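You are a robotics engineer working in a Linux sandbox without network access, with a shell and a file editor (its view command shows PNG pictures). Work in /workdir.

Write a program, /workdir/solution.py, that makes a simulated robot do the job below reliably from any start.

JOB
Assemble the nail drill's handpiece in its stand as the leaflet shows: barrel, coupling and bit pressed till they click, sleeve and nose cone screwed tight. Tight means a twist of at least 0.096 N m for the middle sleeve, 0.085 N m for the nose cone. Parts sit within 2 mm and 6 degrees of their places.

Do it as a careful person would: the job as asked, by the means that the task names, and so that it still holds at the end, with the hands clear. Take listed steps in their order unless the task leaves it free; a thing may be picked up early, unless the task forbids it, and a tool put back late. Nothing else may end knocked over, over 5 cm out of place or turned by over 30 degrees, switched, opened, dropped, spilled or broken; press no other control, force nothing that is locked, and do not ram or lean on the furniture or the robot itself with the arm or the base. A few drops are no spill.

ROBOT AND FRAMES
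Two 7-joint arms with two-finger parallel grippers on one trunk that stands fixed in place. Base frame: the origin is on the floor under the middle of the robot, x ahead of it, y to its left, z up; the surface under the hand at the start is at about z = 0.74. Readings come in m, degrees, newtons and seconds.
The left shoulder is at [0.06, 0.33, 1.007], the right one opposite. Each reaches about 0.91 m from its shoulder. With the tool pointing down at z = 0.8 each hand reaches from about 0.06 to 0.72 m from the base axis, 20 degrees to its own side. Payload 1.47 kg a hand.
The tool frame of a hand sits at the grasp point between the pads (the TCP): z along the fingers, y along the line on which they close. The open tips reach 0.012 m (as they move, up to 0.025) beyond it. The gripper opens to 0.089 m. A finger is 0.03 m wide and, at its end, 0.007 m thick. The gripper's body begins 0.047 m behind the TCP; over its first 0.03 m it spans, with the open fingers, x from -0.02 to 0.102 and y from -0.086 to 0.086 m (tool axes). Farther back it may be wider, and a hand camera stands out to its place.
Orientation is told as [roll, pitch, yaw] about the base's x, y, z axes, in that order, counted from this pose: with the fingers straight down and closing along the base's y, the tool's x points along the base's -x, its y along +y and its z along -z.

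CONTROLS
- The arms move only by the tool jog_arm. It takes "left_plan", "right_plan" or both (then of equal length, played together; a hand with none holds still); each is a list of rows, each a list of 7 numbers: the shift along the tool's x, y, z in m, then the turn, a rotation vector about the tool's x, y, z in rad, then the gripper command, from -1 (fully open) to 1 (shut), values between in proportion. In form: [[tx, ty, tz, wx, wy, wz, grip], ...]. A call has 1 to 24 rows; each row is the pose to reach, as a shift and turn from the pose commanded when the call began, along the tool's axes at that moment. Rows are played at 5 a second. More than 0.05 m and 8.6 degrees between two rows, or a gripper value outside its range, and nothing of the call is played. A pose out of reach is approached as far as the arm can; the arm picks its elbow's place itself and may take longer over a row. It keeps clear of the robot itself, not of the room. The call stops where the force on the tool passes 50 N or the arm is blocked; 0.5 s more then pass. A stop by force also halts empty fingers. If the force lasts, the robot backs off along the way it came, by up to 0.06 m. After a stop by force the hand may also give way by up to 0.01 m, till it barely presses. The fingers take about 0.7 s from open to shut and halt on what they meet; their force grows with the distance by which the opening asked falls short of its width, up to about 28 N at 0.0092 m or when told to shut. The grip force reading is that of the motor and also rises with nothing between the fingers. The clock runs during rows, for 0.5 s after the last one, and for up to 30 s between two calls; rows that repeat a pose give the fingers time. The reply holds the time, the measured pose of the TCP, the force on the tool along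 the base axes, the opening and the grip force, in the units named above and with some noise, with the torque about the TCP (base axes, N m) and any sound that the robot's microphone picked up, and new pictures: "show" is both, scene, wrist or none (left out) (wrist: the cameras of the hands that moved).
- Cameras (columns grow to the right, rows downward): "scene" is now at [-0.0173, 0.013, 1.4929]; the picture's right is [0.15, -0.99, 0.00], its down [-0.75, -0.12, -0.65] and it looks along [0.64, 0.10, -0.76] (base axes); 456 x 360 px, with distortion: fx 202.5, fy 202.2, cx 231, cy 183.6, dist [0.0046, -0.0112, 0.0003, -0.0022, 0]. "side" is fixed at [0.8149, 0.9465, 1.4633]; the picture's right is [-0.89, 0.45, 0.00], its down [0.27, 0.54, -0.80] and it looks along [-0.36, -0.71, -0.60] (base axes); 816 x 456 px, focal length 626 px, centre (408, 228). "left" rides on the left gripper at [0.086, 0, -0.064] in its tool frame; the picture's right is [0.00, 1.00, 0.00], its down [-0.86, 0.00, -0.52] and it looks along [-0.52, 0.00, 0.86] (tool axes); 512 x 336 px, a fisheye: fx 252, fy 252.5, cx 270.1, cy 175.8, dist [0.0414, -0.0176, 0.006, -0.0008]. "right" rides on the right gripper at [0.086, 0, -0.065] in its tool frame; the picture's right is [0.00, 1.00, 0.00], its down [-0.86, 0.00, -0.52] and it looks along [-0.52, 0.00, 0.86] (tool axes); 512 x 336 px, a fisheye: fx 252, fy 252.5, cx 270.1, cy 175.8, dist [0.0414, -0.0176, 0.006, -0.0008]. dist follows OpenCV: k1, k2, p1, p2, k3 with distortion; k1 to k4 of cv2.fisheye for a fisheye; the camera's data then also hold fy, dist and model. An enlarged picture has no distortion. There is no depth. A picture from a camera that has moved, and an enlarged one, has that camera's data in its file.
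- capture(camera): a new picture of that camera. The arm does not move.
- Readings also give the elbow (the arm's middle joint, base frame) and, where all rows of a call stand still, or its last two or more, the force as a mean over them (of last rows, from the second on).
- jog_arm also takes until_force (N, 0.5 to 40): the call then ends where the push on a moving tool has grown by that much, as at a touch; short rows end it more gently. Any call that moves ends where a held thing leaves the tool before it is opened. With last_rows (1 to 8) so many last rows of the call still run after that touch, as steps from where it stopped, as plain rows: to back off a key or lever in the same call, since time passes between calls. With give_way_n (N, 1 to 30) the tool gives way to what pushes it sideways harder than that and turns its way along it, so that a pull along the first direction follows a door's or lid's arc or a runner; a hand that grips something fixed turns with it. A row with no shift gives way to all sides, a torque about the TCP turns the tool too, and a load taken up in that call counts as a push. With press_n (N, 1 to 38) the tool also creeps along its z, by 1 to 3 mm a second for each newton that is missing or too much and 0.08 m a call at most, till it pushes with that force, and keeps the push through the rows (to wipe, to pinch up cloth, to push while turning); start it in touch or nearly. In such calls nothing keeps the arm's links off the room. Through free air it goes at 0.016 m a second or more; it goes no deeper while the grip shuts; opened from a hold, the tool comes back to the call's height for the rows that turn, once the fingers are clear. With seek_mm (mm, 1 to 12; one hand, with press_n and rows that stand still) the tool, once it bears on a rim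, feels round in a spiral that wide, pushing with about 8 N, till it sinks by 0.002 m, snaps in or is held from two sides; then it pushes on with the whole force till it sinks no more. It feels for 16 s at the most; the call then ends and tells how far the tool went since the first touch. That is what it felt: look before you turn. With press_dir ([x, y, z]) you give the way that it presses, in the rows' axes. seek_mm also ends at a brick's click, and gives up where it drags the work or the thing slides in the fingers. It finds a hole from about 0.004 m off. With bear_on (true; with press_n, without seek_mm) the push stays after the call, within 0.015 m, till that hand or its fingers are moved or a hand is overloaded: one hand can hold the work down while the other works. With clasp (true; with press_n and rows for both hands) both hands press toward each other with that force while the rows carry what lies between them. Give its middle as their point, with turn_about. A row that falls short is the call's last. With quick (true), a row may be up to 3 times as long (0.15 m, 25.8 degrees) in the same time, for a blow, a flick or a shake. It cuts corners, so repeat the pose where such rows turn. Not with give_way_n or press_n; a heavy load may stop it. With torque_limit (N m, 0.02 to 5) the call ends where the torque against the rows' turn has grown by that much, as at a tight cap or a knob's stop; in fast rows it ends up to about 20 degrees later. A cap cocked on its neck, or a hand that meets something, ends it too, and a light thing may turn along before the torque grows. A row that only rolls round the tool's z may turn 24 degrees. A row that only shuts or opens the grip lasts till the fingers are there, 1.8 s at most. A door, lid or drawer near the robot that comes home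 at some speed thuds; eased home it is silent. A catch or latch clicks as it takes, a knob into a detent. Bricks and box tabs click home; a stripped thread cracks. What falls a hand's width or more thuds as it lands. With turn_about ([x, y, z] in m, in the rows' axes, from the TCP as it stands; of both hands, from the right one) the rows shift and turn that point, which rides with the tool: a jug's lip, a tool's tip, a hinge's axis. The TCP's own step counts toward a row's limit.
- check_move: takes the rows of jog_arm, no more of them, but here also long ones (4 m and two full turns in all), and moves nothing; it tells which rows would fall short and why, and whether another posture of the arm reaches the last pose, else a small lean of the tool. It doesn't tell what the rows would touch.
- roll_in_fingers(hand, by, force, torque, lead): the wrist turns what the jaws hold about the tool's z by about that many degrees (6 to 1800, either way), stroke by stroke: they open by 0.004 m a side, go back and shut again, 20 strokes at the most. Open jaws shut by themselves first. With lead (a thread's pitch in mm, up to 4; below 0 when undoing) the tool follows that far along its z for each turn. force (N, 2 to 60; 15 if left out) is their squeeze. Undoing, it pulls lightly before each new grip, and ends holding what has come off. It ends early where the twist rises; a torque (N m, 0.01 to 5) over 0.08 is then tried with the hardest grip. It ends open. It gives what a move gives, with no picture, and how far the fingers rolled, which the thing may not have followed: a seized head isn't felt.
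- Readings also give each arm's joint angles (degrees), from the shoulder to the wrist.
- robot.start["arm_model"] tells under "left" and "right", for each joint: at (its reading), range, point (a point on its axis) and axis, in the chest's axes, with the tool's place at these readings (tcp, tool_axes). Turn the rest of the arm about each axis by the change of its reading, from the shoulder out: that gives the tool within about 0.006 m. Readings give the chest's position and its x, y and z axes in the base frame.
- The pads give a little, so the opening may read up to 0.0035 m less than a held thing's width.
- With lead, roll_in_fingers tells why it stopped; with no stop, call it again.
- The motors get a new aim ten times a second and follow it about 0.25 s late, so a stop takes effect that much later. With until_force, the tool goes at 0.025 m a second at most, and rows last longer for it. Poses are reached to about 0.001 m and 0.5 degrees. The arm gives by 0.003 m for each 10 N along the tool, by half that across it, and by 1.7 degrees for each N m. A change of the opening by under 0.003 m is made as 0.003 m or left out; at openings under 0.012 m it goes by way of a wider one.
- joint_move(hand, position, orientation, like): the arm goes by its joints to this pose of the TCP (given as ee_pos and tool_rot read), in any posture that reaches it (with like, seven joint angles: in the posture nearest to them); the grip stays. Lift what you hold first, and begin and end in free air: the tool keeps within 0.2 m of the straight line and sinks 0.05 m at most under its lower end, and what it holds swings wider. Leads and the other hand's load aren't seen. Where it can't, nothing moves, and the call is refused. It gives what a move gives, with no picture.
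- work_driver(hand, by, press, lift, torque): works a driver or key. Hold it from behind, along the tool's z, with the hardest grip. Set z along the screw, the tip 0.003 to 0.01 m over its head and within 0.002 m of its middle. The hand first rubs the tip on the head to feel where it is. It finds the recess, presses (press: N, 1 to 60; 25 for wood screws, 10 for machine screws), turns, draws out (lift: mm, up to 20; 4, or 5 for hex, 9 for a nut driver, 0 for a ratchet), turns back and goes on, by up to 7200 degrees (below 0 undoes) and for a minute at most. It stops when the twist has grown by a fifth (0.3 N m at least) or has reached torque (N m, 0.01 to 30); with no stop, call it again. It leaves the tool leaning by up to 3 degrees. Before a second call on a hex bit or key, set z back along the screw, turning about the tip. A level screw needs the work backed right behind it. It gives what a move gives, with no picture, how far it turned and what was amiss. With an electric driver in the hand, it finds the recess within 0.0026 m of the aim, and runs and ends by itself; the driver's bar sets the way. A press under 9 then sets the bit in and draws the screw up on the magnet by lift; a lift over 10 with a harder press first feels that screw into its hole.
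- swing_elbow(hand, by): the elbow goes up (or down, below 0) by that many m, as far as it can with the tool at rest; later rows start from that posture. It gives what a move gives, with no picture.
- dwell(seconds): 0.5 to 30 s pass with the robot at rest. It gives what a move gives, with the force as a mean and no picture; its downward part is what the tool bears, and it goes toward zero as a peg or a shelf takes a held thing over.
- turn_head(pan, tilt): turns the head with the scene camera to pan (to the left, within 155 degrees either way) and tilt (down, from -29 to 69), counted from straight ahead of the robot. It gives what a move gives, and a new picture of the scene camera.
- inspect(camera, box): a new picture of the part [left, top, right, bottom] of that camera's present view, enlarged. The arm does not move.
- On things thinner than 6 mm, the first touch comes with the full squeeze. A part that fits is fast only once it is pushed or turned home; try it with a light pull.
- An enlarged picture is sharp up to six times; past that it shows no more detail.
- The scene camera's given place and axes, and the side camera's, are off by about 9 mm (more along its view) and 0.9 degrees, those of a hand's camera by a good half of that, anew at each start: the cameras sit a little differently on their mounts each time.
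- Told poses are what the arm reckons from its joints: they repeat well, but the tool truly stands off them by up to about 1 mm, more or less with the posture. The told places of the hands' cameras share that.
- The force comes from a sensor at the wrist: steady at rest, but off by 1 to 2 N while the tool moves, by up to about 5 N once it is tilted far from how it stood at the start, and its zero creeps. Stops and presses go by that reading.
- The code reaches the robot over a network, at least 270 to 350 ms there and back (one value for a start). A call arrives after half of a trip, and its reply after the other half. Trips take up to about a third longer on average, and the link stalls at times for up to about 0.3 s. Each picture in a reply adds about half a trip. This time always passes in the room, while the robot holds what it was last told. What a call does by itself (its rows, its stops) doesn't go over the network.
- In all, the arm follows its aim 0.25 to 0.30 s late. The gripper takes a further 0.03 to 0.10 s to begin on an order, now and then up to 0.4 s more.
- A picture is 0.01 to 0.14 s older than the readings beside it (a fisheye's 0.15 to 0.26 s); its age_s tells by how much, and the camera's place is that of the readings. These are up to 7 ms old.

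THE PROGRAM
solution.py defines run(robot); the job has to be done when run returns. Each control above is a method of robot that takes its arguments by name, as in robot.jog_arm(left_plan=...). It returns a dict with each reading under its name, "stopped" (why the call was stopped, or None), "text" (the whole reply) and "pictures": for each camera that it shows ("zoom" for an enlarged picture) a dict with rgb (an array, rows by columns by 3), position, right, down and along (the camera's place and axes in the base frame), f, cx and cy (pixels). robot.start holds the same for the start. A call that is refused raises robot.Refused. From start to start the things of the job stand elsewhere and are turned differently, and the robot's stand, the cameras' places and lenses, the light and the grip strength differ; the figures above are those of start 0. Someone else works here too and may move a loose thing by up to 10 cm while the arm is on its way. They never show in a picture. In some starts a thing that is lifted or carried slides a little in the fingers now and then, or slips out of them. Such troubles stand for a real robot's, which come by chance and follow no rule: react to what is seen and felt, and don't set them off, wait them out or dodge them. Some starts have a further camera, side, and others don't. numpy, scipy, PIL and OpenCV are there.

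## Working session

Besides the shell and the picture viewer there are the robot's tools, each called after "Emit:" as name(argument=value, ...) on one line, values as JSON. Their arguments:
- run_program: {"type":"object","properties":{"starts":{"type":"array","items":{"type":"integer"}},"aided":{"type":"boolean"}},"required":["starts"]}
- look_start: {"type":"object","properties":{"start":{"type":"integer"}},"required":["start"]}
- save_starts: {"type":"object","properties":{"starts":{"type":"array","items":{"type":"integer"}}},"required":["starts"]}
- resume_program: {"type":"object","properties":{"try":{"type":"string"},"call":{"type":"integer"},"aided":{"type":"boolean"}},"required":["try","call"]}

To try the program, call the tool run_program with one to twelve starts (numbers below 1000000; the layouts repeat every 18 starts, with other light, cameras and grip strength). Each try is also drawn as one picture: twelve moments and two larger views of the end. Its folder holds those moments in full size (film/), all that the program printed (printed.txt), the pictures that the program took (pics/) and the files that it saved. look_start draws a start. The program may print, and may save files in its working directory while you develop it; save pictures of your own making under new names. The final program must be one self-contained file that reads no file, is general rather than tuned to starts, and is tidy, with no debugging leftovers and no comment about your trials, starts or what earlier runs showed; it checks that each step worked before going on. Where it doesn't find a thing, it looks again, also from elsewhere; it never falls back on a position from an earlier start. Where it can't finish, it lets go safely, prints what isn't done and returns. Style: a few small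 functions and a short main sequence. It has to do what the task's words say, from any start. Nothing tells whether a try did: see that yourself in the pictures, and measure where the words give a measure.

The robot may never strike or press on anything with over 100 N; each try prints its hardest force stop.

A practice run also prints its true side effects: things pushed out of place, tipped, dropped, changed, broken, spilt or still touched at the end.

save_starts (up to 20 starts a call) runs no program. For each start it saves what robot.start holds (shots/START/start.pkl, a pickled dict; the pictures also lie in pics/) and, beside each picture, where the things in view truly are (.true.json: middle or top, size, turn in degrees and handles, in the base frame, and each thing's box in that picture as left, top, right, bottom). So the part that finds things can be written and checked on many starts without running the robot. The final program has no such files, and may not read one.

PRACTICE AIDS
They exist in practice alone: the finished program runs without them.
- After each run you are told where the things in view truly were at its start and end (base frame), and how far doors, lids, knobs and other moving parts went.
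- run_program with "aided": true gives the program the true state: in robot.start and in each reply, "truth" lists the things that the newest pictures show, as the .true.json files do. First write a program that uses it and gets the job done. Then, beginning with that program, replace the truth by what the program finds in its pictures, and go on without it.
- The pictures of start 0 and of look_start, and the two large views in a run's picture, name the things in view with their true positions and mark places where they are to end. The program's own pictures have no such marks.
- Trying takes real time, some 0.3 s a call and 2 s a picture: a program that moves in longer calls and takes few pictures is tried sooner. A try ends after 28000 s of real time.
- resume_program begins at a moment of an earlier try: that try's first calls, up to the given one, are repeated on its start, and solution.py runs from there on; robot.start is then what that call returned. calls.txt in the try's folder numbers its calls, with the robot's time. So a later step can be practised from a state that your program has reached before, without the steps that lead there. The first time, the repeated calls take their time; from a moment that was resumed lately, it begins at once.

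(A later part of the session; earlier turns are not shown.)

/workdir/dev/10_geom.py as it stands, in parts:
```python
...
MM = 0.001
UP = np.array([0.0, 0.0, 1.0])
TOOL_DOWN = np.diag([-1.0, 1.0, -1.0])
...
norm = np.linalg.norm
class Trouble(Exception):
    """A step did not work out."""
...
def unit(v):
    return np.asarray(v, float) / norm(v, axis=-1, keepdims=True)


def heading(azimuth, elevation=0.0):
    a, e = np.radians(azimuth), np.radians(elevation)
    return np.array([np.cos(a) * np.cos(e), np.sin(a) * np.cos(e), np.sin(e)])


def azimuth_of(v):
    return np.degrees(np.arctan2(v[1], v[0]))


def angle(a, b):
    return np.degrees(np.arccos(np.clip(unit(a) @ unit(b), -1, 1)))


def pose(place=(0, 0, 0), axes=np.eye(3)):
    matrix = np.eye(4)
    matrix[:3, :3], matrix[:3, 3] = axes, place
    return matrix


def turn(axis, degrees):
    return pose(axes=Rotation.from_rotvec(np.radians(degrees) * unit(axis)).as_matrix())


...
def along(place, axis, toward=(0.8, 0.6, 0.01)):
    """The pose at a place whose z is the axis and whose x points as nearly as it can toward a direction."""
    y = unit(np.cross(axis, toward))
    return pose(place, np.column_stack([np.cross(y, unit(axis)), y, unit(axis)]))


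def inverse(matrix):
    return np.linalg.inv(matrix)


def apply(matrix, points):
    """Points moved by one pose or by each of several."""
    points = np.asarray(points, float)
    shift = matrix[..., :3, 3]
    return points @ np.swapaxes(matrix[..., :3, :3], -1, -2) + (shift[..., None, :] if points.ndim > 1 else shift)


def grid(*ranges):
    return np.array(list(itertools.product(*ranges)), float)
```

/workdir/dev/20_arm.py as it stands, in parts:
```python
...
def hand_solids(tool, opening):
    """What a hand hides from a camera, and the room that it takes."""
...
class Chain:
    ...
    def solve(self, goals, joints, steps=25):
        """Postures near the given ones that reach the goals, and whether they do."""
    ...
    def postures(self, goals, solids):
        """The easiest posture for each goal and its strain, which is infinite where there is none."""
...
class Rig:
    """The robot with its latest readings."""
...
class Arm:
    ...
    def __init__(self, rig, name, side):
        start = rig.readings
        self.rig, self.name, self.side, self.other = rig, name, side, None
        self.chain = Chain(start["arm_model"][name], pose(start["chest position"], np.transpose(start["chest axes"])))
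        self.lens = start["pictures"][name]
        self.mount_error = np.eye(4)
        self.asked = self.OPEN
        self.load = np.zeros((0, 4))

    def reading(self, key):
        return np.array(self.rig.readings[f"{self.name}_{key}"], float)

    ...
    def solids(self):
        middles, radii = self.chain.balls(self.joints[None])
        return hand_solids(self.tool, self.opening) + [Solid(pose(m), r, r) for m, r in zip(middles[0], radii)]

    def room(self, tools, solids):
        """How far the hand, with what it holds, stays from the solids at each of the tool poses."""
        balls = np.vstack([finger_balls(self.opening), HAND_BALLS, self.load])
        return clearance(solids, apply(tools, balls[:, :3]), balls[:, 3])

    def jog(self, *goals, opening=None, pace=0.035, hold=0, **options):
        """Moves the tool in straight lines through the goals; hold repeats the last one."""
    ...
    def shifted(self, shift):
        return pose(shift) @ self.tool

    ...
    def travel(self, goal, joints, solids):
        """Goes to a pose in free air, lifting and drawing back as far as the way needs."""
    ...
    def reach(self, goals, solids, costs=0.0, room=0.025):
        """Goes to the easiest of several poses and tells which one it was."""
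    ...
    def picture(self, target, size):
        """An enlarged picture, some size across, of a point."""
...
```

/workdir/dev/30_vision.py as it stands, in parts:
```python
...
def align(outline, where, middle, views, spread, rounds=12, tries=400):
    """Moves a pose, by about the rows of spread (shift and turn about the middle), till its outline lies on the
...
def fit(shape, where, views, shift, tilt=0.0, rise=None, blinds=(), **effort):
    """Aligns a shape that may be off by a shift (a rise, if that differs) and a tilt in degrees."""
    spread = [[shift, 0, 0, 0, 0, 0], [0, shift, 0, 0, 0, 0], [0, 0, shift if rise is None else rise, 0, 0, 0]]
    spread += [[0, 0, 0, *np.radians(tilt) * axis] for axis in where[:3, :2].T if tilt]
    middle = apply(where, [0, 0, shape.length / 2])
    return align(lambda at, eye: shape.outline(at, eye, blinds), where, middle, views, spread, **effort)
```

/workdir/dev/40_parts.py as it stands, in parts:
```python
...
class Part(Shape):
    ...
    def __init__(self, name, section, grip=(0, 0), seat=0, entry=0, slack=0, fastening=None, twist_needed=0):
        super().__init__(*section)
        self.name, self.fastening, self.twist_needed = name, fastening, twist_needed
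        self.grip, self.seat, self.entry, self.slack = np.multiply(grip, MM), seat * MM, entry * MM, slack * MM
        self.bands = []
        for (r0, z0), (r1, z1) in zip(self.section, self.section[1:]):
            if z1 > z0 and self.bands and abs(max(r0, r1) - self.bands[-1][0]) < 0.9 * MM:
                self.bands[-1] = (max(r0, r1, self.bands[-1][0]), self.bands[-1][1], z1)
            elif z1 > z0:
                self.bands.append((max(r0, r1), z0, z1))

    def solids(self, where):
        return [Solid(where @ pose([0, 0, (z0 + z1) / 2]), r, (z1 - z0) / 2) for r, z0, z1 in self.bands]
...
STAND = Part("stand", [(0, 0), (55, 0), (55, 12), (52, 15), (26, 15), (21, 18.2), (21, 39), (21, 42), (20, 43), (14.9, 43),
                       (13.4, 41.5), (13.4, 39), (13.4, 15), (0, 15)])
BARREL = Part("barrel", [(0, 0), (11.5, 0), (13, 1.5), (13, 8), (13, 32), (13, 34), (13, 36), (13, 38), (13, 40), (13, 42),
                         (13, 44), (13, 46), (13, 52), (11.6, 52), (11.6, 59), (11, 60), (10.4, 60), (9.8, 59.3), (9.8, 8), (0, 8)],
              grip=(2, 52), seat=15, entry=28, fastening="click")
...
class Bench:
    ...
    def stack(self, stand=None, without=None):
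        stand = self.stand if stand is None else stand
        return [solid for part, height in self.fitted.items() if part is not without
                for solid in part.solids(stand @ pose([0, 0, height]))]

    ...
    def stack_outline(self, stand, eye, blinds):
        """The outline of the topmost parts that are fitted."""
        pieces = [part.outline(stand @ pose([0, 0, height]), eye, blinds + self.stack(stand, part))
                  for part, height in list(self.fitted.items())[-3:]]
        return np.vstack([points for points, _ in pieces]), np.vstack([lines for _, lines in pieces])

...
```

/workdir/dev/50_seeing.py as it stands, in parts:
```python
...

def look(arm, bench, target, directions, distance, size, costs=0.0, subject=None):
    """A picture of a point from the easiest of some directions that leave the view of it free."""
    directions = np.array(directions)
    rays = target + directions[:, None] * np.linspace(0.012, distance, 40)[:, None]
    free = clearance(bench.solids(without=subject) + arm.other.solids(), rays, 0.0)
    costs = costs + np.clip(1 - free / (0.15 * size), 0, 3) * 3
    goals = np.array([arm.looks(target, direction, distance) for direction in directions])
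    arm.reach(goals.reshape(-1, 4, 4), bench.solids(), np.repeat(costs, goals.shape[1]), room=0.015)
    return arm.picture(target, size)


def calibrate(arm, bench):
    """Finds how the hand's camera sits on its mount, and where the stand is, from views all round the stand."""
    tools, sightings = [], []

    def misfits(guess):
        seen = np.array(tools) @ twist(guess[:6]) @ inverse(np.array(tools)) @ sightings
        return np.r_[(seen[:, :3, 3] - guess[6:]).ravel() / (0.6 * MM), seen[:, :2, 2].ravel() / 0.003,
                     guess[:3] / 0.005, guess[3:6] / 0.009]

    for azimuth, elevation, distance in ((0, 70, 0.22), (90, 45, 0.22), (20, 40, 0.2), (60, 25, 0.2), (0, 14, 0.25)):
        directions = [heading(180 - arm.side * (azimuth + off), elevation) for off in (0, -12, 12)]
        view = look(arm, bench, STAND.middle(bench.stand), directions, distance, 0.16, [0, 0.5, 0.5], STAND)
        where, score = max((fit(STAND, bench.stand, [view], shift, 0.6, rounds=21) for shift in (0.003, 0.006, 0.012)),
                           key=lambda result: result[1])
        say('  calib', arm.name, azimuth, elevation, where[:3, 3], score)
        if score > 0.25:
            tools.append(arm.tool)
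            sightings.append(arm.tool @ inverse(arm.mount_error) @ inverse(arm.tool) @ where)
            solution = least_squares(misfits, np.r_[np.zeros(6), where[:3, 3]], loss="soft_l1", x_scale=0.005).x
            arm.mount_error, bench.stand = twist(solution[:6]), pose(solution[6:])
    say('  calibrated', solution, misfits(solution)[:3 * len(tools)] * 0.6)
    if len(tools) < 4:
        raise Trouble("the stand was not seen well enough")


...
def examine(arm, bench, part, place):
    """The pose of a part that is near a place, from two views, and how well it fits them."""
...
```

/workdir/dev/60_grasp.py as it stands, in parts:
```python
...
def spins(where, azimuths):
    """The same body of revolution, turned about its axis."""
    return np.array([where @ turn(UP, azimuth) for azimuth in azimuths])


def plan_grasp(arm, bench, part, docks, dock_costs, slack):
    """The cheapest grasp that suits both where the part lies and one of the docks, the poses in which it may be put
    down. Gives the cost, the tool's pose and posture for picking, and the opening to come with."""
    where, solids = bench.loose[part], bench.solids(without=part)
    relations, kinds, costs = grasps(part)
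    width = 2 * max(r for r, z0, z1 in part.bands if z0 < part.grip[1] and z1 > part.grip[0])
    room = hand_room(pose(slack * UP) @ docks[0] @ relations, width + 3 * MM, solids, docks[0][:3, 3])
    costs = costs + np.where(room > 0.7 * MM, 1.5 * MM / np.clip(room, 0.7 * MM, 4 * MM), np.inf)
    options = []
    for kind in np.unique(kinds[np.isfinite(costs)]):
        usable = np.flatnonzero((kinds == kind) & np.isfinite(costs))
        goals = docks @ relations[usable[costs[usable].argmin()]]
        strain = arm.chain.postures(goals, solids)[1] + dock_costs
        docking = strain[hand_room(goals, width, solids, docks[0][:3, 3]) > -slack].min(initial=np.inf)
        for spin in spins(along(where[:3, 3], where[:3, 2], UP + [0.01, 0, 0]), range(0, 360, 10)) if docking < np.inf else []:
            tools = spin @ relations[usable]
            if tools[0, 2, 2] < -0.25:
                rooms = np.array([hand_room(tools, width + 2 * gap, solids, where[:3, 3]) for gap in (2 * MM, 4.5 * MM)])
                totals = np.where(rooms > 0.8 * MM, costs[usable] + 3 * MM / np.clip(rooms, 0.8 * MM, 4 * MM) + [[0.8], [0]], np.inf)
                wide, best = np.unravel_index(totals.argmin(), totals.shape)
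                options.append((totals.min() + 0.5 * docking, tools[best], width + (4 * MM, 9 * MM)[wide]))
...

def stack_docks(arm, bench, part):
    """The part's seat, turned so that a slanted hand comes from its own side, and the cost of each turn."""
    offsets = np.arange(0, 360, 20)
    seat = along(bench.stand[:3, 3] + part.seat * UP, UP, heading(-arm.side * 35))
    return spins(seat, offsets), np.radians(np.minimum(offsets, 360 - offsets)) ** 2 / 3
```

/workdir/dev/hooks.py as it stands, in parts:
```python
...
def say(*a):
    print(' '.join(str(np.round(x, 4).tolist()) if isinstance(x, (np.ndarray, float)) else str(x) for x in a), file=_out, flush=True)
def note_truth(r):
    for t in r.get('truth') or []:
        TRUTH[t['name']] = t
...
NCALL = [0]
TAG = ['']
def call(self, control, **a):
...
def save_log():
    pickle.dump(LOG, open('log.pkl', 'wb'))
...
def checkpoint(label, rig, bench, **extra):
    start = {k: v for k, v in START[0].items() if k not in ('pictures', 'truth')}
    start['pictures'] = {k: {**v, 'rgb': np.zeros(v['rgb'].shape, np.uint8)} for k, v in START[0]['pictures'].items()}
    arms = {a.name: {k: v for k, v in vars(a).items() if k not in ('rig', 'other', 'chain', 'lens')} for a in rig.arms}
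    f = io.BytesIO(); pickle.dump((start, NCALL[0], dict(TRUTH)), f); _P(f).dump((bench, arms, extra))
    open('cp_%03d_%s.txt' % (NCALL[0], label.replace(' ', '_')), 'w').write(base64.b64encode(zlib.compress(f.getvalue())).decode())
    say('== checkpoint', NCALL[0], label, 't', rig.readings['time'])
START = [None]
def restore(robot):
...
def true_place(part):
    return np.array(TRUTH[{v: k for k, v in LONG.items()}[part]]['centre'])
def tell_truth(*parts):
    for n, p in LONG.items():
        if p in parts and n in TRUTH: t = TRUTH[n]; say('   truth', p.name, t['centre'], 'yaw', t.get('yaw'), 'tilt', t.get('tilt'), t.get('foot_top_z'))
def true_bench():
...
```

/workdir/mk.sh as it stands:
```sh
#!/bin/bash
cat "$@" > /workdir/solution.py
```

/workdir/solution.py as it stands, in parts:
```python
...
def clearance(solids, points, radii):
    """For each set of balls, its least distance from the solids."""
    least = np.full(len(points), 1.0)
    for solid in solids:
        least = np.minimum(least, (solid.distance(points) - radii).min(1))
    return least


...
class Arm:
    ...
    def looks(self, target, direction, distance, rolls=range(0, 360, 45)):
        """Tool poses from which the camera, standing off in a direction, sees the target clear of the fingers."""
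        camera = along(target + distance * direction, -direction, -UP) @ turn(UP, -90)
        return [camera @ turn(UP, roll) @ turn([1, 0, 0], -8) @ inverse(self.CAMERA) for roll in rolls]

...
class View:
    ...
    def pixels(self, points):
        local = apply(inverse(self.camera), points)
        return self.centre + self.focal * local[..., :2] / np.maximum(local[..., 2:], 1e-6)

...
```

```bash
cd /workdir; cat > dev/70_handling.py <<'E'


# ---------------------------------------------------------------- picking and carrying

def park(arm, bench):
    """Takes a hand back to its own side, out of the other's way and of the head's view."""
    rest = pose([0.33, arm.side * 0.42, 1.0], TOOL_DOWN)
    if norm(arm.tool - rest) > 0.01:
        arm.reach([rest], bench.solids())


def take_hold(arm, part, where):
    """Notes how a part sits in the hand: the pads have centred it."""
    held = inverse(arm.tool) @ where
    middle, axis = part.middle(held) * [1, 0, 1], unit(held[:3, 2] * [1, 0, 1])
    arm.held = along(middle - axis * part.length / 2, axis, held[:3, 0])
    arm.load = np.array([[*apply(arm.held, [0, 0, z]), r] for r, z0, z1 in part.bands
                         for z in np.linspace(min(z0 + r / 2, z1), max(z1 - r / 2, z0), 4)])


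def pick(arm, bench, part, tool, joints, opening):
    """Takes a part up, after a last look at whether it is still there."""
    where = bench.loose[part]
    above = tool @ pose([0, 0, -0.06])
    arm.travel(above, arm.chain.solve(above[None], joints[None])[0][0], bench.solids())
    arm.jog(opening=opening)
    blinds = hand_solids(arm.tool, arm.opening) + bench.solids(without=part)
    view = arm.picture(part.middle(where), part.length + 0.03)
    seen, score = fit(part, where, [view], 0.0015, 1.5, 0.0003, blinds)
    say('  last look', score, (part.middle(seen) - part.middle(where)) * 1e3, angle(seen[:3, 2], where[:3, 2]))
    if score < 0.2:
        raise Trouble(f"the {part.name} is not where it was")
    tool = seen @ inverse(where) @ tool
    arm.jog(tool @ pose([0, 0, -0.025]))
    arm.jog(tool, pace=0.003, until_force=6)
    say('  at grasp', (inverse(tool) @ arm.tool)[:3, 3] * 1e3, arm.reading('contact_force'))
    arm.jog(opening=0, hold=1)
    say('  closed', arm.opening, arm.reading('finger_force'), arm.reading('contact_force'))
    take_hold(arm, part, seen)
    del bench.loose[part]
    arm.jog(arm.shifted(0.01 * UP), pace=0.004)
    arm.jog(arm.shifted(0.05 * UP), pace=0.015)
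    say('  lifted', arm.opening, arm.reading('contact_force'))


def upright_at(arm, place):
    """The tool's pose that stands the held part upright on a place, with the least turn."""
    where = arm.tool @ arm.held
    return along(place, UP, where[:3, 0]) @ inverse(arm.held)


def observe(arm, bench, part):
    """Has the other hand's camera measure, from two sides, how the held part hangs over the stack."""
    watcher, views = arm.other, []
    where = arm.tool @ arm.held
    target = where[:3, 3] + UP * min(part.length / 2 - 0.015, 0.01)
    for azimuth in (5, 80):
        offsets = grid((0, -15, 15), (8, 16, 26))
        directions = [heading(180 - watcher.side * (azimuth + off), elevation) for off, elevation in offsets]
        views.append(look(watcher, bench, target, directions, 0.24, 0.11, norm(offsets / [20, 14], axis=1)))
    hand = hand_solids(arm.tool, arm.opening)
    outline = lambda at, eye: bench.stack_outline(at, eye, hand + part.solids(where))
    top = bench.stand[:3, 3] + bench.top() * UP
    stand, score = align(outline, bench.stand, top, views, np.diag([0.003, 0.003, 0.001, 0, 0, 0])[:3])
    say('  stack', (stand[:3, 3] - bench.stand[:3, 3]) * 1e3, score)
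    bench.stand = pose([*stand[:2, 3], bench.stand[2, 3]])
    for view in views:
        seen, score = align(outline, stand, top, [view], np.c_[0.7 * MM * view.camera[:3, :2].T, np.zeros((2, 3))])
        view.camera = bench.stand @ inverse(seen) @ view.camera
        say('    view', (seen[:3, 3] - stand[:3, 3]) * 1e3, score)
    seen, score = fit(part, where, views, 0.002, 3, blinds=hand + bench.stack(), rounds=18)
    say('  held', (seen[:3, 3] - where[:3, 3]) * 1e3, seen[:3, 2], score, 'off', (seen[:2, 3] - bench.stand[:2, 3]) * 1e3)
    arm.held = inverse(arm.tool) @ seen
    return score
E
python3 - <<'E'
s=open('/workdir/dev/20_arm.py').read()
s=s.replace("        self.load = np.zeros((0, 4))","        self.held, self.load = None, np.zeros((0, 4))")
open('/workdir/dev/20_arm.py','w').write(s)
s=open('/workdir/dev/off.py').read()
s=s.replace("NOLOG=1\n","NOLOG=1\ndef say(*a): print(*[np.round(x,4).tolist() if isinstance(x,(np.ndarray,float)) else x for x in a])\n")
open('/workdir/dev/off.py','w').write(s)
E
cat > dev/e5.py <<'E'

def hover(arm, bench, part, gap=0.008):
    docks, costs = stack_docks(arm, bench, part)
    docks[:, 2, 3] = bench.stand[2, 3] + bench.top() + gap
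    arm.reach(docks @ inverse(arm.held), bench.solids(), 2 * costs, room=0.001)

def fetch(rig, bench, part, arm):
    TAG[0] = 'examine ' + part.name
    examine(arm, bench, part, true_place(part))
    say('  pose', part.middle(bench.loose[part]), bench.loose[part][:3, 2]); tell_truth(part)
    cost, tool, joints, opening = plan_grasp(arm, bench, part, *stack_docks(arm, bench, part), part.slack)
    say('  plan', cost, opening, (inverse(bench.loose[part]) @ tool)[:3, 2:].T)
    TAG[0] = 'pick ' + part.name
    pick(arm, bench, part, tool, joints, opening)
    hover(arm, bench, part)
    checkpoint('hover ' + part.name, rig, bench)
    TAG[0] = 'observe ' + part.name
    observe(arm, bench, part)
    arm.jog(upright_at(arm, bench.stand[:3, 3] + (bench.top() + 0.004) * UP))
    observe(arm, bench, part)
    checkpoint('aligned ' + part.name, rig, bench)

def foot(arm, bench):
    return ((arm.tool @ arm.held)[:3, 3] - bench.stand[:3, 3]) * 1e3

def run(robot):
    START[0] = robot.start
    rig = Rig(robot); note_truth(robot.start)
    bench = true_bench()
    try:
        for arm in rig.arms: park(arm, bench)
        for arm in rig.arms:
            TAG[0] = 'calib'
            calibrate(arm, bench); park(arm, bench)
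        checkpoint('calibrated', rig, bench)
        arm, part = rig.left, BARREL
        fetch(rig, bench, part, arm)
        for z in np.arange(42, 5, -2):
            arm.jog(upright_at(arm, bench.stand[:3, 3] + z * MM * UP), pace=0.002, hold=0)
            f = arm.reading('contact_force')
            say('  z', z, foot(arm, bench), f, arm.reading('moment'))
            if f[2] > 25: break
        TAG[0] = 'after'
        arm.other.picture(bench.stand[:3, 3] + 0.05 * UP, 0.12)
        tell_truth(STAND, part)
    except Exception:
        say(traceback.format_exc())
    save_log()
E
./mk.sh dev/[1-7]0_*.py dev/hooks.py dev/e5.py
```

```text
(no output)
```

Emit:
run_program(starts=[1], aided=true)

```text
start 1: the program ran to its end; ended at 120 s after 56 calls; force stops 0; side effects: none; picture: runs/007_start1/film.png
truly, at the start (base frame, m): handpiece stand middle [0.663, -0.071, 0.772], turned 0.0 degrees; drill motor middle [0.687, 0.243, 0.774], turned 158.0 degrees; ball bearing middle [0.652, -0.153, 0.76], turned -90.0 degrees; chuck spindle middle [0.652, -0.218, 0.777], turned -90.0 degrees; lock ring middle [0.52, -0.078, 0.758], turned -144.0 degrees; handpiece barrel middle [0.638, 0.285, 0.753], turned 66.0 degrees; shaft coupling middle [0.73, 0.013, 0.746], turned 35.0 degrees; middle sleeve middle [0.609, 0.057, 0.763], turned -47.0 degrees; nose cone middle [0.435, -0.159, 0.751], turned -82.0 degrees; carbide barrel bit middle [0.566, -0.253, 0.769], turned -90.0 degrees; handpiece lesson board middle [0.603, -0.053, 0.755], turned -90.0 degrees
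truly, at the end (base frame, m): handpiece stand middle [0.663, -0.071, 0.772], turned 0.0 degrees; drill motor middle [0.687, 0.243, 0.774], turned 158.0 degrees; ball bearing middle [0.652, -0.153, 0.76], turned -90.0 degrees; chuck spindle middle [0.652, -0.218, 0.777], turned -90.0 degrees; lock ring middle [0.52, -0.078, 0.758], turned -144.0 degrees; handpiece barrel middle [0.579, 0.318, 0.753], turned -80.0 degrees; shaft coupling middle [0.73, 0.013, 0.746], turned 35.0 degrees; middle sleeve middle [0.609, 0.057, 0.763], turned -47.0 degrees; nose cone middle [0.435, -0.159, 0.751], turned -82.0 degrees; carbide barrel bit middle [0.566, -0.253, 0.769], turned -90.0 degrees; handpiece lesson board middle [0.603, -0.053, 0.755], turned -90.0 degrees; leaflet middle [0.858, 0.051, 0.873], turned -95.0 degrees; pink t-shirt middle [0.699, -0.467, 0.784], its own corners (two of the hem, then the upper outer ends) [[0.605, -0.475, 0.743], [0.709, -0.449, 0.742], [0.618, -0.596, 0.752], [0.63, -0.408, 0.741]], the middle of its top edge [0.809, -0.499, 0.745], 12% lying open
```

```bash
cd /workdir; R=$(ls -d runs/*|tail -1); cat $R/out.txt; ls $R
```

```text
  calib left 0 70 [0.6675, -0.0766, 0.7553] 0.5812
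  calib left 90 45 [0.6631, -0.0657, 0.7482] 0.6392
  calib left 20 40 [0.6626, -0.0714, 0.7507] 0.6767
  calib left 60 25 [0.6631, -0.0708, 0.752] 0.6692
  calib left 0 14 [0.6631, -0.0714, 0.7512] 0.6169
  calibrated [-0.0049, 0.0054, 0.0005, 0.0031, -0.0042, -0.0046, 0.6632, -0.0717, 0.7511] [0.5615, 0.013, 0.0709, -0.0563, -0.4171, 0.0868, -0.2504, -0.076, -0.5602, 0.0408, 0.2296, 0.1493, -0.17, 0.2008, 0.1101]
  calib right 0 70 [0.6647, -0.0708, 0.7574] 0.5749
  calib right 90 45 [0.6631, -0.0758, 0.7531] 0.5848
  calib right 20 40 [0.6616, -0.0705, 0.7552] 0.6336
  calib right 60 25 [0.6629, -0.0721, 0.752] 0.6178
  calib right 0 14 [0.6637, -0.0709, 0.7515] 0.6124
  calibrated [-0.0032, -0.0014, 0.004, 0.0078, -0.0067, 0.0037, 0.6631, -0.0708, 0.7514] [0.1591, 0.2154, -0.1662, -0.1057, 0.0407, -0.4123, -0.0703, 0.1681, 0.106, -0.0955, -0.9921, 0.1402, 0.1165, 0.11, 0.2873]
== checkpoint 39 calibrated t 92.7
  examine barrel [([0.4, 0.92, 0.0], 0.46), ([0.4, 0.92, 0.0], 0.47), ([0.13, -0.14, -0.98], 0.17), ([-0.2, 0.17, 0.97], 0.07), ([-0.42, -0.91, 0.04], 0.16), ([-0.4, -0.92, -0.01], 0.1)]
  pose [0.6387, 0.2856, 0.7526] [0.3976, 0.9176, 0.0034]
   truth barrel [0.638, 0.285, 0.753] yaw 66.0 tilt 90 [0.74, 0.766]
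  plan 3.1352 0.035 [[-0.0301, 0.8655, -0.5], [0.0007, -0.0193, 0.0552]]
  last look 0.6059 [-0.3241, -0.4321, -0.3377] 0.3918
  at grasp [-0.0765, 0.1635, -0.6805] [-0.1, -0.1, 0.3]
  closed 0.0 22.9 [0.2, -0.4, 0.3]
  lifted 0.0 [0.0, -0.1, -0.2]
== checkpoint 56 hover barrel t 119.7
Traceback (most recent call last):
  File "solution.py", line 899, in run
    fetch(rig, bench, part, arm)
    ~~~~~^^^^^^^^^^^^^^^^^^^^^^^
  File "solution.py", line 880, in fetch
    observe(arm, bench, part)
    ~~~~~~~^^^^^^^^^^^^^^^^^^
  File "solution.py", line 755, in observe
    views.append(look(watcher, bench, target, directions, 0.24, 0.11, norm(offsets / [20, 14], axis=1)))
                 ~~~~^^^^^^^^^^^^^^^^^^^^^^^^^^^^^^^^^^^^^^^^^^^^^^^^^^^^^^^^^^^^^^^^^^^^^^^^^^^^^^^^^^
  File "solution.py", line 560, in look
    arm.reach(goals.reshape(-1, 4, 4), bench.solids(), np.repeat(costs, goals.shape[1]), room=0.015)
    ~~~~~~~~~^^^^^^^^^^^^^^^^^^^^^^^^^^^^^^^^^^^^^^^^^^^^^^^^^^^^^^^^^^^^^^^^^^^^^^^^^^^^^^^^^^^^^^^
  File "solution.py", line 313, in reach
    raise Trouble(f"the {self.name} hand cannot get there")
<run_path>.Trouble: the right hand cannot get there

calls.txt
cp_039_calibrated.txt
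cp_056_hover_barrel.txt
film
film.png
log.pkl
out.txt
pics
printed.txt
solution.py
```

View /workdir/runs/007_start1/film.png

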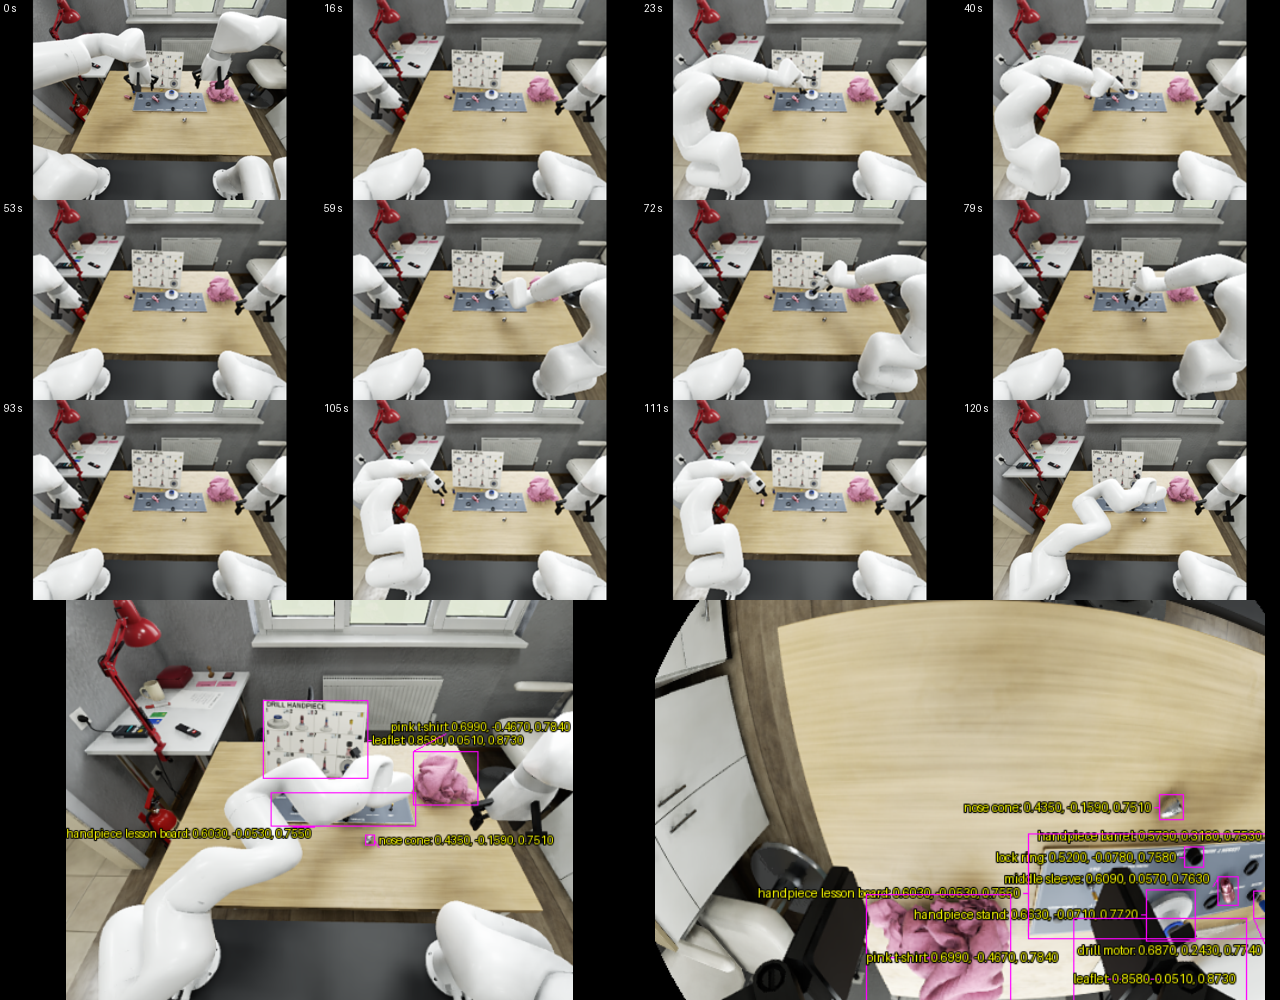

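```bash
cd /workdir; sed -n 38,60p runs/007_start1/calls.txt; wc -l solution.py
```

```text
38 89.2 s joint_move
39 92.7 s joint_move
40 94.3 s joint_move
41 95.9 s joint_move
42 96.3 s inspect
43 98.9 s joint_move
44 99.2 s inspect
45 101.9 s joint_move
46 103.4 s jog_arm
47 103.7 s inspect
48 105.2 s jog_arm
49 107.6 s jog_arm
50 109.3 s jog_arm
51 110.8 s jog_arm
52 112.4 s jog_arm
53 114.1 s jog_arm
54 115.9 s joint_move
55 117.7 s joint_move
56 119.7 s jog_arm
910 solution.py
```

```bash
cd /workdir; cat >> dev/off.py <<'E'
def state(run,call):
    global STATE
    d=glob.glob(f'/workdir/runs/{int(run):03d}_*')[0]
    STATE=open(glob.glob(f'{d}/cp_{int(call):03d}_*')[0]).read()
    return restore(None)
_say=say
exec(compile(open('/workdir/dev/hooks.py').read(),'hooks','exec'))
say=_say
E
python3 - <<'E'
s=open('/workdir/dev/hooks.py').read()
s=s.replace("    start['pictures'] = {k: {**v","    start.update({k: v for k, v in rig.readings.items() if k not in ('pictures', 'truth')})\n    start['pictures'] = {k: {**v")
open('/workdir/dev/hooks.py','w').write(s)
E
cat > /tmp/t.py <<'E'
exec(open('/workdir/dev/off.py').read())
rig,bench,_=state(7,56)
arm=rig.left; part=BARREL
print(arm.held)
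docks, costs = stack_docks(arm, bench, part)
docks[:, 2, 3] = bench.stand[2, 3] + bench.top() + 0.008
G=docks@inverse(arm.held)
j,s=arm.chain.postures(G,bench.solids())
for g,jj,ss,c,r in zip(G,j,s,costs,arm.room(G,bench.solids())): print(round(azimuth_of(-g[:3,2])),np.degrees(jj).round(),round(ss,2),round(c,2),round(r,3))
E
python3 /tmp/t.py
```

```text
[[-0.0157  0.4962  0.8681 -0.0385]
 [ 0.9995  0.0316  0.     -0.    ]
 [-0.0274  0.8676 -0.4964  0.0452]
 [ 0.      0.      0.      1.    ]]
-123 [ 55.  88. -36.  11. -20.  98. 103.] inf 0.0 0.002
-103 [ 53.  89. -35.   7. -14. 112. 112.] inf 0.04 0.002
-83 [ 50.  87. -28.   7. -11. 122. 126.] inf 0.16 0.002
-63 [ 45.  85. -19.   7.  -6. 130. 143.] inf 0.37 0.002
-43 [ 38.  83.  -9.   7.  -2. 134. 164.] inf 0.65 0.002
-23 [  29.   84.    9.    7.    2.  134. -163.] inf 1.02 -0.037
-3 [  22.   85.   20.    7.    6.  129. -142.] inf 1.46 -0.053
17 [  17.   87.   29.    7.   11.  122. -125.] inf 1.99 -0.045
37 [  14.   89.   35.    7.   14.  111. -112.] inf 2.6 -0.013
57 [  12.   88.   36.   11.   20.   97. -103.] inf 3.29 0.002
77 [   4.   60.   23.   64.   46.   64. -111.] 1.07 2.6 0.002
97 [   6.   46.   21.   88.   69.   41. -118.] 1.12 1.99 0.002
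117 [   9.   40.   25.   97.   99.   21. -133.] 1.79 1.46 0.002
137 [ -1.  50.  41. 112.   6. -31. -39.] 1.01 1.02 0.002
157 [ 71.  51. -44. 112.  -7. -31.  42.] 1.52 0.65 0.002
177 [  24.   39.   21.   99. -111.   41.  125.] 1.89 0.37 0.002
-163 [ 62.  46. -21.  88. -68.  42. 118.] 1.45 0.16 0.002
-143 [ 61.  60. -19.  62. -49.  67. 112.] 1.43 0.04 0.002
```

```bash
cd /workdir; cat > res.sh <<'E'
#!/bin/bash
# res.sh run call expfile
D=$(ls -d runs/$(printf %03d $1)_*); echo "STATE = '$(cat $D/cp_$(printf %03d $2)_*)'" > /tmp/state.py
cat dev/[1-8][0-9]_*.py dev/hooks.py /tmp/state.py "${@:3}" > solution.py; basename $D
E
chmod +x res.sh
cat > out.sh <<'E'
#!/bin/bash
R=$(ls -d runs/*|tail -1); echo $R; cut -c1-${1:-260} $R/out.txt
E
chmod +x out.sh
python3 - <<'E'
s=open('/workdir/dev/60_grasp.py').read()
s=s[:s.index('def stack_docks')]
s+='''def sprawl(arm, tools):
    """A cost for tool poses over the stack that is low where the hand leaves the other one a view across it."""
    wanted = heading(180 - arm.side * 50)
    return 4 * (tools[:, :3, 1] @ wanted) ** 2 + 1 - (tools[:, :3, :3] @ [0.3, 0, -1]) @ wanted


def docks_at(place):
    return spins(pose(place), range(0, 360, 15))
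'''
s=s.replace("def plan_grasp(arm, bench, part, docks, dock_costs, slack):","def plan_grasp(arm, bench, part, docks, slack):")
s=s.replace("[1] + dock_costs","[1] + sprawl(arm, goals)")
open('/workdir/dev/60_grasp.py','w').write(s)
s=open('/workdir/dev/70_handling.py').read()
s=s[:s.index('def observe')]
s=s.replace('''    take_hold(arm, part, seen)
''','''    if not holds(arm, part):
        arm.jog(opening=opening)
        arm.jog(above)
        raise Trouble(f"the fingers missed the {part.name}")
    take_hold(arm, part, seen)
''').replace('''def pick(''','''def holds(arm, part):
    return -4 * MM < arm.opening - part.width < 2 * MM


def pick(''')
s+='''def hover(arm, bench, part):
    """Brings the held part over the stack, and the other hand's camera to where it looks across the hand."""
    goals = docks_at(bench.stand[:3, 3] + (bench.top() + 8 * MM) * UP) @ inverse(arm.held)
    arm.reach(goals, bench.solids(), sprawl(arm, goals), room=MM)
    offsets = grid(range(0, 101, 10), (8, 16, 26))
    directions = np.array([heading(180 + arm.side * azimuth, elevation) for azimuth, elevation in offsets])
    costs = 6 * (1 - (directions @ arm.tool[:3, 1]) ** 2) + offsets[:, 1] / 25
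    aim(arm.other, bench, bench.stand[:3, 3] + bench.top() * UP, directions, 0.22, costs)


def observe(arm, bench, part):
    """Measures, in a picture from each hand, how the held part hangs over the stack."""
    where, top = arm.tool @ arm.held, bench.stand[:3, 3] + bench.top() * UP
    size = part.length + 0.06
    views = [each.picture(where[:3, 3] + (part.length - 0.04) / 2 * UP, size) for each in (arm, arm.other)]
    hand = hand_solids(arm.tool, arm.opening)

    def outline(at, eye):
        return bench.stack_outline(at, eye, hand + part.solids(where))

    stand, score = align(outline, bench.stand, top, views, np.diag([0.002, 0.002, 0.001, 0, 0, 0])[:3])
    say('  stack', (stand[:3, 3] - bench.stand[:3, 3]) * 1e3, score)
    bench.stand = pose([*stand[:2, 3], bench.stand[2, 3]])
    for view in views:
        seen, score = align(outline, stand, top, [view], np.c_[0.7 * MM * view.camera[:3, :2].T, np.zeros((2, 3))])
        view.camera = bench.stand @ inverse(seen) @ view.camera
        say('    view', (seen[:3, 3] - stand[:3, 3]) * 1e3, score)
    seen, score = fit(part, where, views, 0.0015, 2, blinds=hand + bench.stack(), rounds=18)
    say('  held', (seen[:3, 3] - where[:3, 3]) * 1e3, seen[:3, 2], score, 'off', (seen[:2, 3] - bench.stand[:2, 3]) * 1e3)
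    arm.held = inverse(arm.tool) @ seen
    DEBUG(views, [(part, seen)], bench, hand)
    return score
'''
open('/workdir/dev/70_handling.py','w').write(s)
s=open('/workdir/dev/50_seeing.py').read()
a=s.index('def look('); b=s.index('def calibrate')
s=s[:a]+'''def aim(arm, bench, target, directions, distance, costs=0.0, subject=None):
    """Points a hand's camera at a target from the easiest of some directions that leave the view of it free."""
    rays = target + np.array(directions)[:, None] * np.linspace(0.025, distance, 40)[:, None]
    free = clearance(bench.solids(without=subject) + arm.other.solids(), rays, 0.0)
    costs = costs + np.clip(3 - free / 0.005, 0, 9)
    goals = np.array([arm.looks(target, direction, distance) for direction in directions])
    arm.reach(goals.reshape(-1, 4, 4), bench.solids(), np.repeat(costs, goals.shape[1]), room=0.015)


def look(arm, bench, target, directions, distance, size, costs=0.0, subject=None):
    aim(arm, bench, target, directions, distance, costs, subject)
    return arm.picture(target, size)


'''+s[b:]
open('/workdir/dev/50_seeing.py','w').write(s)
s=open('/workdir/dev/40_parts.py').read()
s=s.replace('''                self.bands.append((max(r0, r1), z0, z1))
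''','''                self.bands.append((max(r0, r1), z0, z1))
        self.width = 2 * max((r for r, z0, z1 in self.bands if z0 < self.grip[1] and z1 > self.grip[0]), default=0)
''')
open('/workdir/dev/40_parts.py','w').write(s)
s=open('/workdir/dev/60_grasp.py').read()
s=s.replace("    width = 2 * max(r for r, z0, z1 in part.bands if z0 < part.grip[1] and z1 > part.grip[0])\n","    width = part.width\n")
open('/workdir/dev/60_grasp.py','w').write(s)
s=open('/workdir/dev/hooks.py').read()
s+='''
def DEBUG(views, items, bench=None, blinds=()):
    ims = []
    for v in views:
        im = v.rgb.copy()
        sets = [(p.outline(w, v.eye, list(blinds) + (bench.stack() if bench else []))[0], (0, 255, 0)) for p, w in items]
        if bench: sets.append((bench.stack_outline(bench.stand, v.eye, list(blinds) + [s for p, w in items for s in p.solids(w)])[0], (255, 255, 0)))
        for pts, col in sets:
            for u in v.pixels(pts) if len(pts) else []:
                if 0 <= u[0] < im.shape[1] - 1 and 0 <= u[1] < im.shape[0] - 1: im[int(round(u[1])), int(round(u[0]))] = col
        ims.append(im)
    cv2.imwrite('d_%03d_%s.jpg' % (NCALL[0], TAG[0].replace(' ', '_')), np.hstack(ims)[..., ::-1], [cv2.IMWRITE_JPEG_QUALITY, 92, cv2.IMWRITE_JPEG_SAMPLING_FACTOR, cv2.IMWRITE_JPEG_SAMPLING_FACTOR_444])
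'''
open('/workdir/dev/hooks.py','w').write(s)
E
cat > dev/x.py <<'E'

def fetch(rig, bench, part, arm):
    for attempt in range(3):
        try:
            TAG[0] = 'examine ' + part.name
            examine(arm, bench, part, true_place(part))
            say('  pose', part.middle(bench.loose[part]), bench.loose[part][:3, 2]); tell_truth(part)
            cost, tool, joints, opening = plan_grasp(arm, bench, part, docks_at(bench.stand[:3, 3] + part.seat * UP), part.slack)
            say('  plan', cost, opening, (inverse(bench.loose[part]) @ tool)[:3, 2:].T)
            TAG[0] = 'pick ' + part.name
            pick(arm, bench, part, tool, joints, opening)
            break
        except Trouble as e:
            say('trouble', e); note_truth(rig.call('capture', camera=arm.name)); tell_truth(part)
    hover(arm, bench, part)
    checkpoint('hover ' + part.name, rig, bench)
    TAG[0] = 'observe ' + part.name
    observe(arm, bench, part)
    arm.jog(upright_at(arm, bench.stand[:3, 3] + (bench.top() + 0.004) * UP))
    observe(arm, bench, part)
    checkpoint('aligned ' + part.name, rig, bench)

def foot(arm, bench):
    return ((arm.tool @ arm.held)[:3, 3] - bench.stand[:3, 3]) * 1e3

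def feel(arm, bench, z0, z1, step, limit):
    for z in np.arange(z0, z1, -step):
        arm.jog(upright_at(arm, bench.stand[:3, 3] + z * MM * UP), pace=0.002)
        f = arm.reading('contact_force')
        say('  z', z, foot(arm, bench).round(1), f, arm.reading('moment'))
        if f[2] > limit: break

def run(robot):
    rig, bench, extra = restore(robot)
    try:
        go(rig, bench)
    except Exception:
        say(traceback.format_exc())
    save_log()
E
cat > dev/e6.py <<'E'
def go(rig, bench):
    for a in rig.arms: a.held = None
    for a in rig.arms: pass
    arm, part = rig.left, BARREL
    fetch(rig, bench, part, arm)
    feel(arm, bench, 42, 5, 2, 28)
    TAG[0] = 'after'
    arm.other.picture(bench.stand[:3, 3] + 0.05 * UP, 0.12)
    tell_truth(STAND, part)
    checkpoint('felt', rig, bench)
E
./res.sh 7 39 dev/x.py dev/e6.py
```

```text
007_start1
```

Emit:
resume_program(try="007_start1", call=39, aided=true)

```text
start 1: the program ran to its end; ended at 176 s after 57 calls; force stops 0; side effects: drill stand is still touched; drill barrel is still touched; picture: runs/008_start1/film.png
truly, at the start (base frame, m): handpiece stand middle [0.663, -0.071, 0.772], turned 0.0 degrees; drill motor middle [0.687, 0.243, 0.774], turned 158.0 degrees; ball bearing middle [0.652, -0.153, 0.76], turned -90.0 degrees; chuck spindle middle [0.652, -0.218, 0.777], turned -90.0 degrees; lock ring middle [0.52, -0.078, 0.758], turned -144.0 degrees; handpiece barrel middle [0.638, 0.285, 0.753], turned 66.0 degrees; shaft coupling middle [0.73, 0.013, 0.746], turned 35.0 degrees; middle sleeve middle [0.609, 0.057, 0.763], turned -47.0 degrees; nose cone middle [0.435, -0.159, 0.751], turned -82.0 degrees; carbide barrel bit middle [0.566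, -0.253, 0.769], turned -90.0 degrees; handpiece lesson board middle [0.603, -0.053, 0.755], turned -90.0 degrees
truly, at the end (base frame, m): handpiece stand middle [0.663, -0.071, 0.772], turned 0.0 degrees; drill motor middle [0.687, 0.243, 0.774], turned 158.0 degrees; ball bearing middle [0.652, -0.153, 0.76], turned -90.0 degrees; chuck spindle middle [0.652, -0.218, 0.777], turned -90.0 degrees; lock ring middle [0.52, -0.078, 0.758], turned -144.0 degrees; handpiece barrel middle [0.663, -0.071, 0.797], turned 151.0 degrees; shaft coupling middle [0.73, 0.013, 0.746], turned 35.0 degrees; middle sleeve middle [0.609, 0.056, 0.763], turned -47.0 degrees; nose cone middle [0.435, -0.159, 0.751], turned -82.0 degrees; carbide barrel bit middle [0.566, -0.253, 0.769], turned -90.0 degrees; handpiece lesson board middle [0.603, -0.053, 0.755], turned -90.0 degrees; leaflet middle [0.858, 0.051, 0.873], turned -95.0 degrees; pink t-shirt middle [0.699, -0.467, 0.784], its own corners (two of the hem, then the upper outer ends) [[0.605, -0.475, 0.743], [0.709, -0.449, 0.742], [0.618, -0.596, 0.752], [0.63, -0.408, 0.741]], the middle of its top edge [0.809, -0.499, 0.745], 12% lying open
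```

```bash
cd /workdir; ./out.sh
```

```text
runs/008_start1
  examine barrel [([0.4, 0.92, 0.0], 0.53), ([0.4, 0.92, -0.0], 0.53), ([0.13, -0.11, -0.99], 0.17), ([-0.18, 0.14, 0.97], 0.08), ([-0.42, -0.91, 0.03], 0.17), ([-0.41, -0.91, 0.02], 0.11)]
  pose [0.6383, 0.2851, 0.7522] [0.4025, 0.9154, -0.0006]
   truth barrel [0.638, 0.285, 0.753] yaw 66.0 tilt 90 [0.74, 0.766]
  plan 3.4577 0.035 [[-0.0299, 0.8655, -0.5], [0.0007, -0.0193, 0.0552]]
  last look 0.6076 [-0.0306, -0.4812, -0.1596] 0.0878
  at grasp [-0.3224, 0.1573, 0.5808] [0.0, -0.1, 0.3]
  closed 0.0 22.6 [0.2, -0.2, 0.3]
trouble the fingers missed the barrel
   truth barrel [0.579, 0.318, 0.753] yaw -80.0 tilt 90 [0.737, 0.769]
  examine barrel [([0.99, 0.17, 0.0], 0.56), ([0.98, 0.17, 0.0], 0.56), ([0.99, 0.17, 0.0], 0.56), ([-0.18, 0.97, -0.16], 0.18), ([-0.98, -0.18, -0.02], 0.08), ([-0.99, -0.17, 0.01], 0.22)]
  pose [0.579, 0.3175, 0.7524] [0.9852, 0.1716, 0.0026]
   truth barrel [0.579, 0.318, 0.753] yaw -80.0 tilt 90 [0.737, 0.769]
  plan 3.4555 0.035 [[-0.0122, -0.8659, -0.5], [0.0003, 0.0194, 0.0552]]
  last look 0.6187 [-0.1726, -0.133, -0.395] 0.0843
  at grasp [0.1678, 0.1238, 0.277] [0.0, -0.2, 0.5]
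  closed 0.0253 28.1 [0.0, -0.3, 0.9]
  lifted 0.0253 [-0.2, -0.2, -0.2]
== checkpoint 72 hover barrel t 148.2
  stack [-0.3393, -0.0791, 0.2183] 0.3558
    view [0.8266, -0.9194, 0.6696] 0.4327
    view [0.0, -0.0002, -0.0003] 0.4383
  held [-0.308, 1.0721, -0.4869] [-0.0048, -0.016, 0.9999] 0.4718 off [0.0245, 1.9603]
  stack [0.1924, 0.1986, 0.0877] 0.3501
    view [0.6647, -0.7727, 0.5693] 0.4226
    view [0.0388, -0.0339, -0.002] 0.4646
  held [0.4677, 0.1225, 0.1316] [-0.0051, 0.002, 1.0] 0.4683 off [-0.037, -0.412]
== checkpoint 77 aligned barrel t 150.5
  z 42 [0.7, -0.3, 42.2] [-0.4, -0.2, 0.1] [0.07, 0.04, 0.05]
  z 40 [-0.1, -0.3, 40.0] [-0.3, 0.0, 0.0] [0.02, 0.02, 0.02]
  z 38 [0.4, -0.3, 37.6] [-0.5, 0.1, 0.0] [0.03, 0.02, 0.03]
  z 36 [-0.1, -0.5, 36.7] [-0.1, -0.1, 0.3] [0.06, 0.06, 0.01]
  z 34 [-0.2, 0.2, 33.7] [-0.3, 0.0, -0.1] [0.04, 0.03, 0.01]
  z 32 [0.2, 0.1, 33.0] [-0.2, 0.0, 2.8] [0.05, 0.03, 0.03]
  z 30 [0.3, 0.3, 32.2] [0.4, -0.3, 4.8] [-0.03, -0.05, 0.01]
  z 28 [0.1, 0.1, 27.6] [-0.7, -0.2, 4.8] [0.01, 0.02, 0.05]
  z 26 [0.2, 0.0, 26.4] [-1.3, 0.5, 5.4] [0.04, 0.07, 0.01]
  z 24 [0.1, -0.1, 25.1] [-2.0, 1.4, 7.6] [0.01, 0.03, -0.02]
  z 22 [0.2, -0.1, 24.7] [-1.8, 1.6, 10.3] [0.02, 0.02, 0.03]
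  z 20 [0.8, -0.5, 23.8] [-3.6, 2.5, 14.9] [-0.04, 0.02, 0.0]
  z 18 [1.1, -0.9, 23.2] [-3.0, 2.6, 19.6] [-0.14, -0.06, -0.02]
  #91 jog_arm None heard: snap
  z 16 [1.5, -1.1, 15.1] [-0.6, 0.1, 17.7] [-0.2, -0.25, 0.06]
  z 14 [1.4, -0.9, 15.0] [1.6, -1.8, 17.5] [-0.31, -0.33, 0.13]
  z 12 [1.2, -0.8, 15.0] [2.9, -2.7, 19.6] [-0.35, -0.37, -0.02]
  z 10 [0.8, -0.6, 14.7] [1.7, -1.1, 25.3] [-0.38, -0.45, 0.0]
  z 8 [0.6, 0.3, 13.3] [-0.7, 0.1, 32.0] [-0.1, -0.61, 0.2]
   truth barrel [0.663, -0.071, 0.797] yaw 151.0 tilt 0 [0.767, 0.827]
   truth stand [0.663, -0.071, 0.772] yaw 0.0 tilt 0 [0.749, 0.795]
== checkpoint 96 felt t 175.3
```

```bash
cd /workdir; ls runs/008_start1/ | head -20; rm -f /tmp/a.png; python3 -c "
import cv2; cv2.imwrite('/tmp/a.png',cv2.imread('runs/008_start1/d_077_observe_barrel.jpg'))"
```

```text
calls.txt
cp_072_hover_barrel.txt
cp_077_aligned_barrel.txt
cp_096_felt.txt
d_074_observe_barrel.jpg
d_077_observe_barrel.jpg
film
film.png
log.pkl
out.txt
pics
printed.txt
solution.py
```

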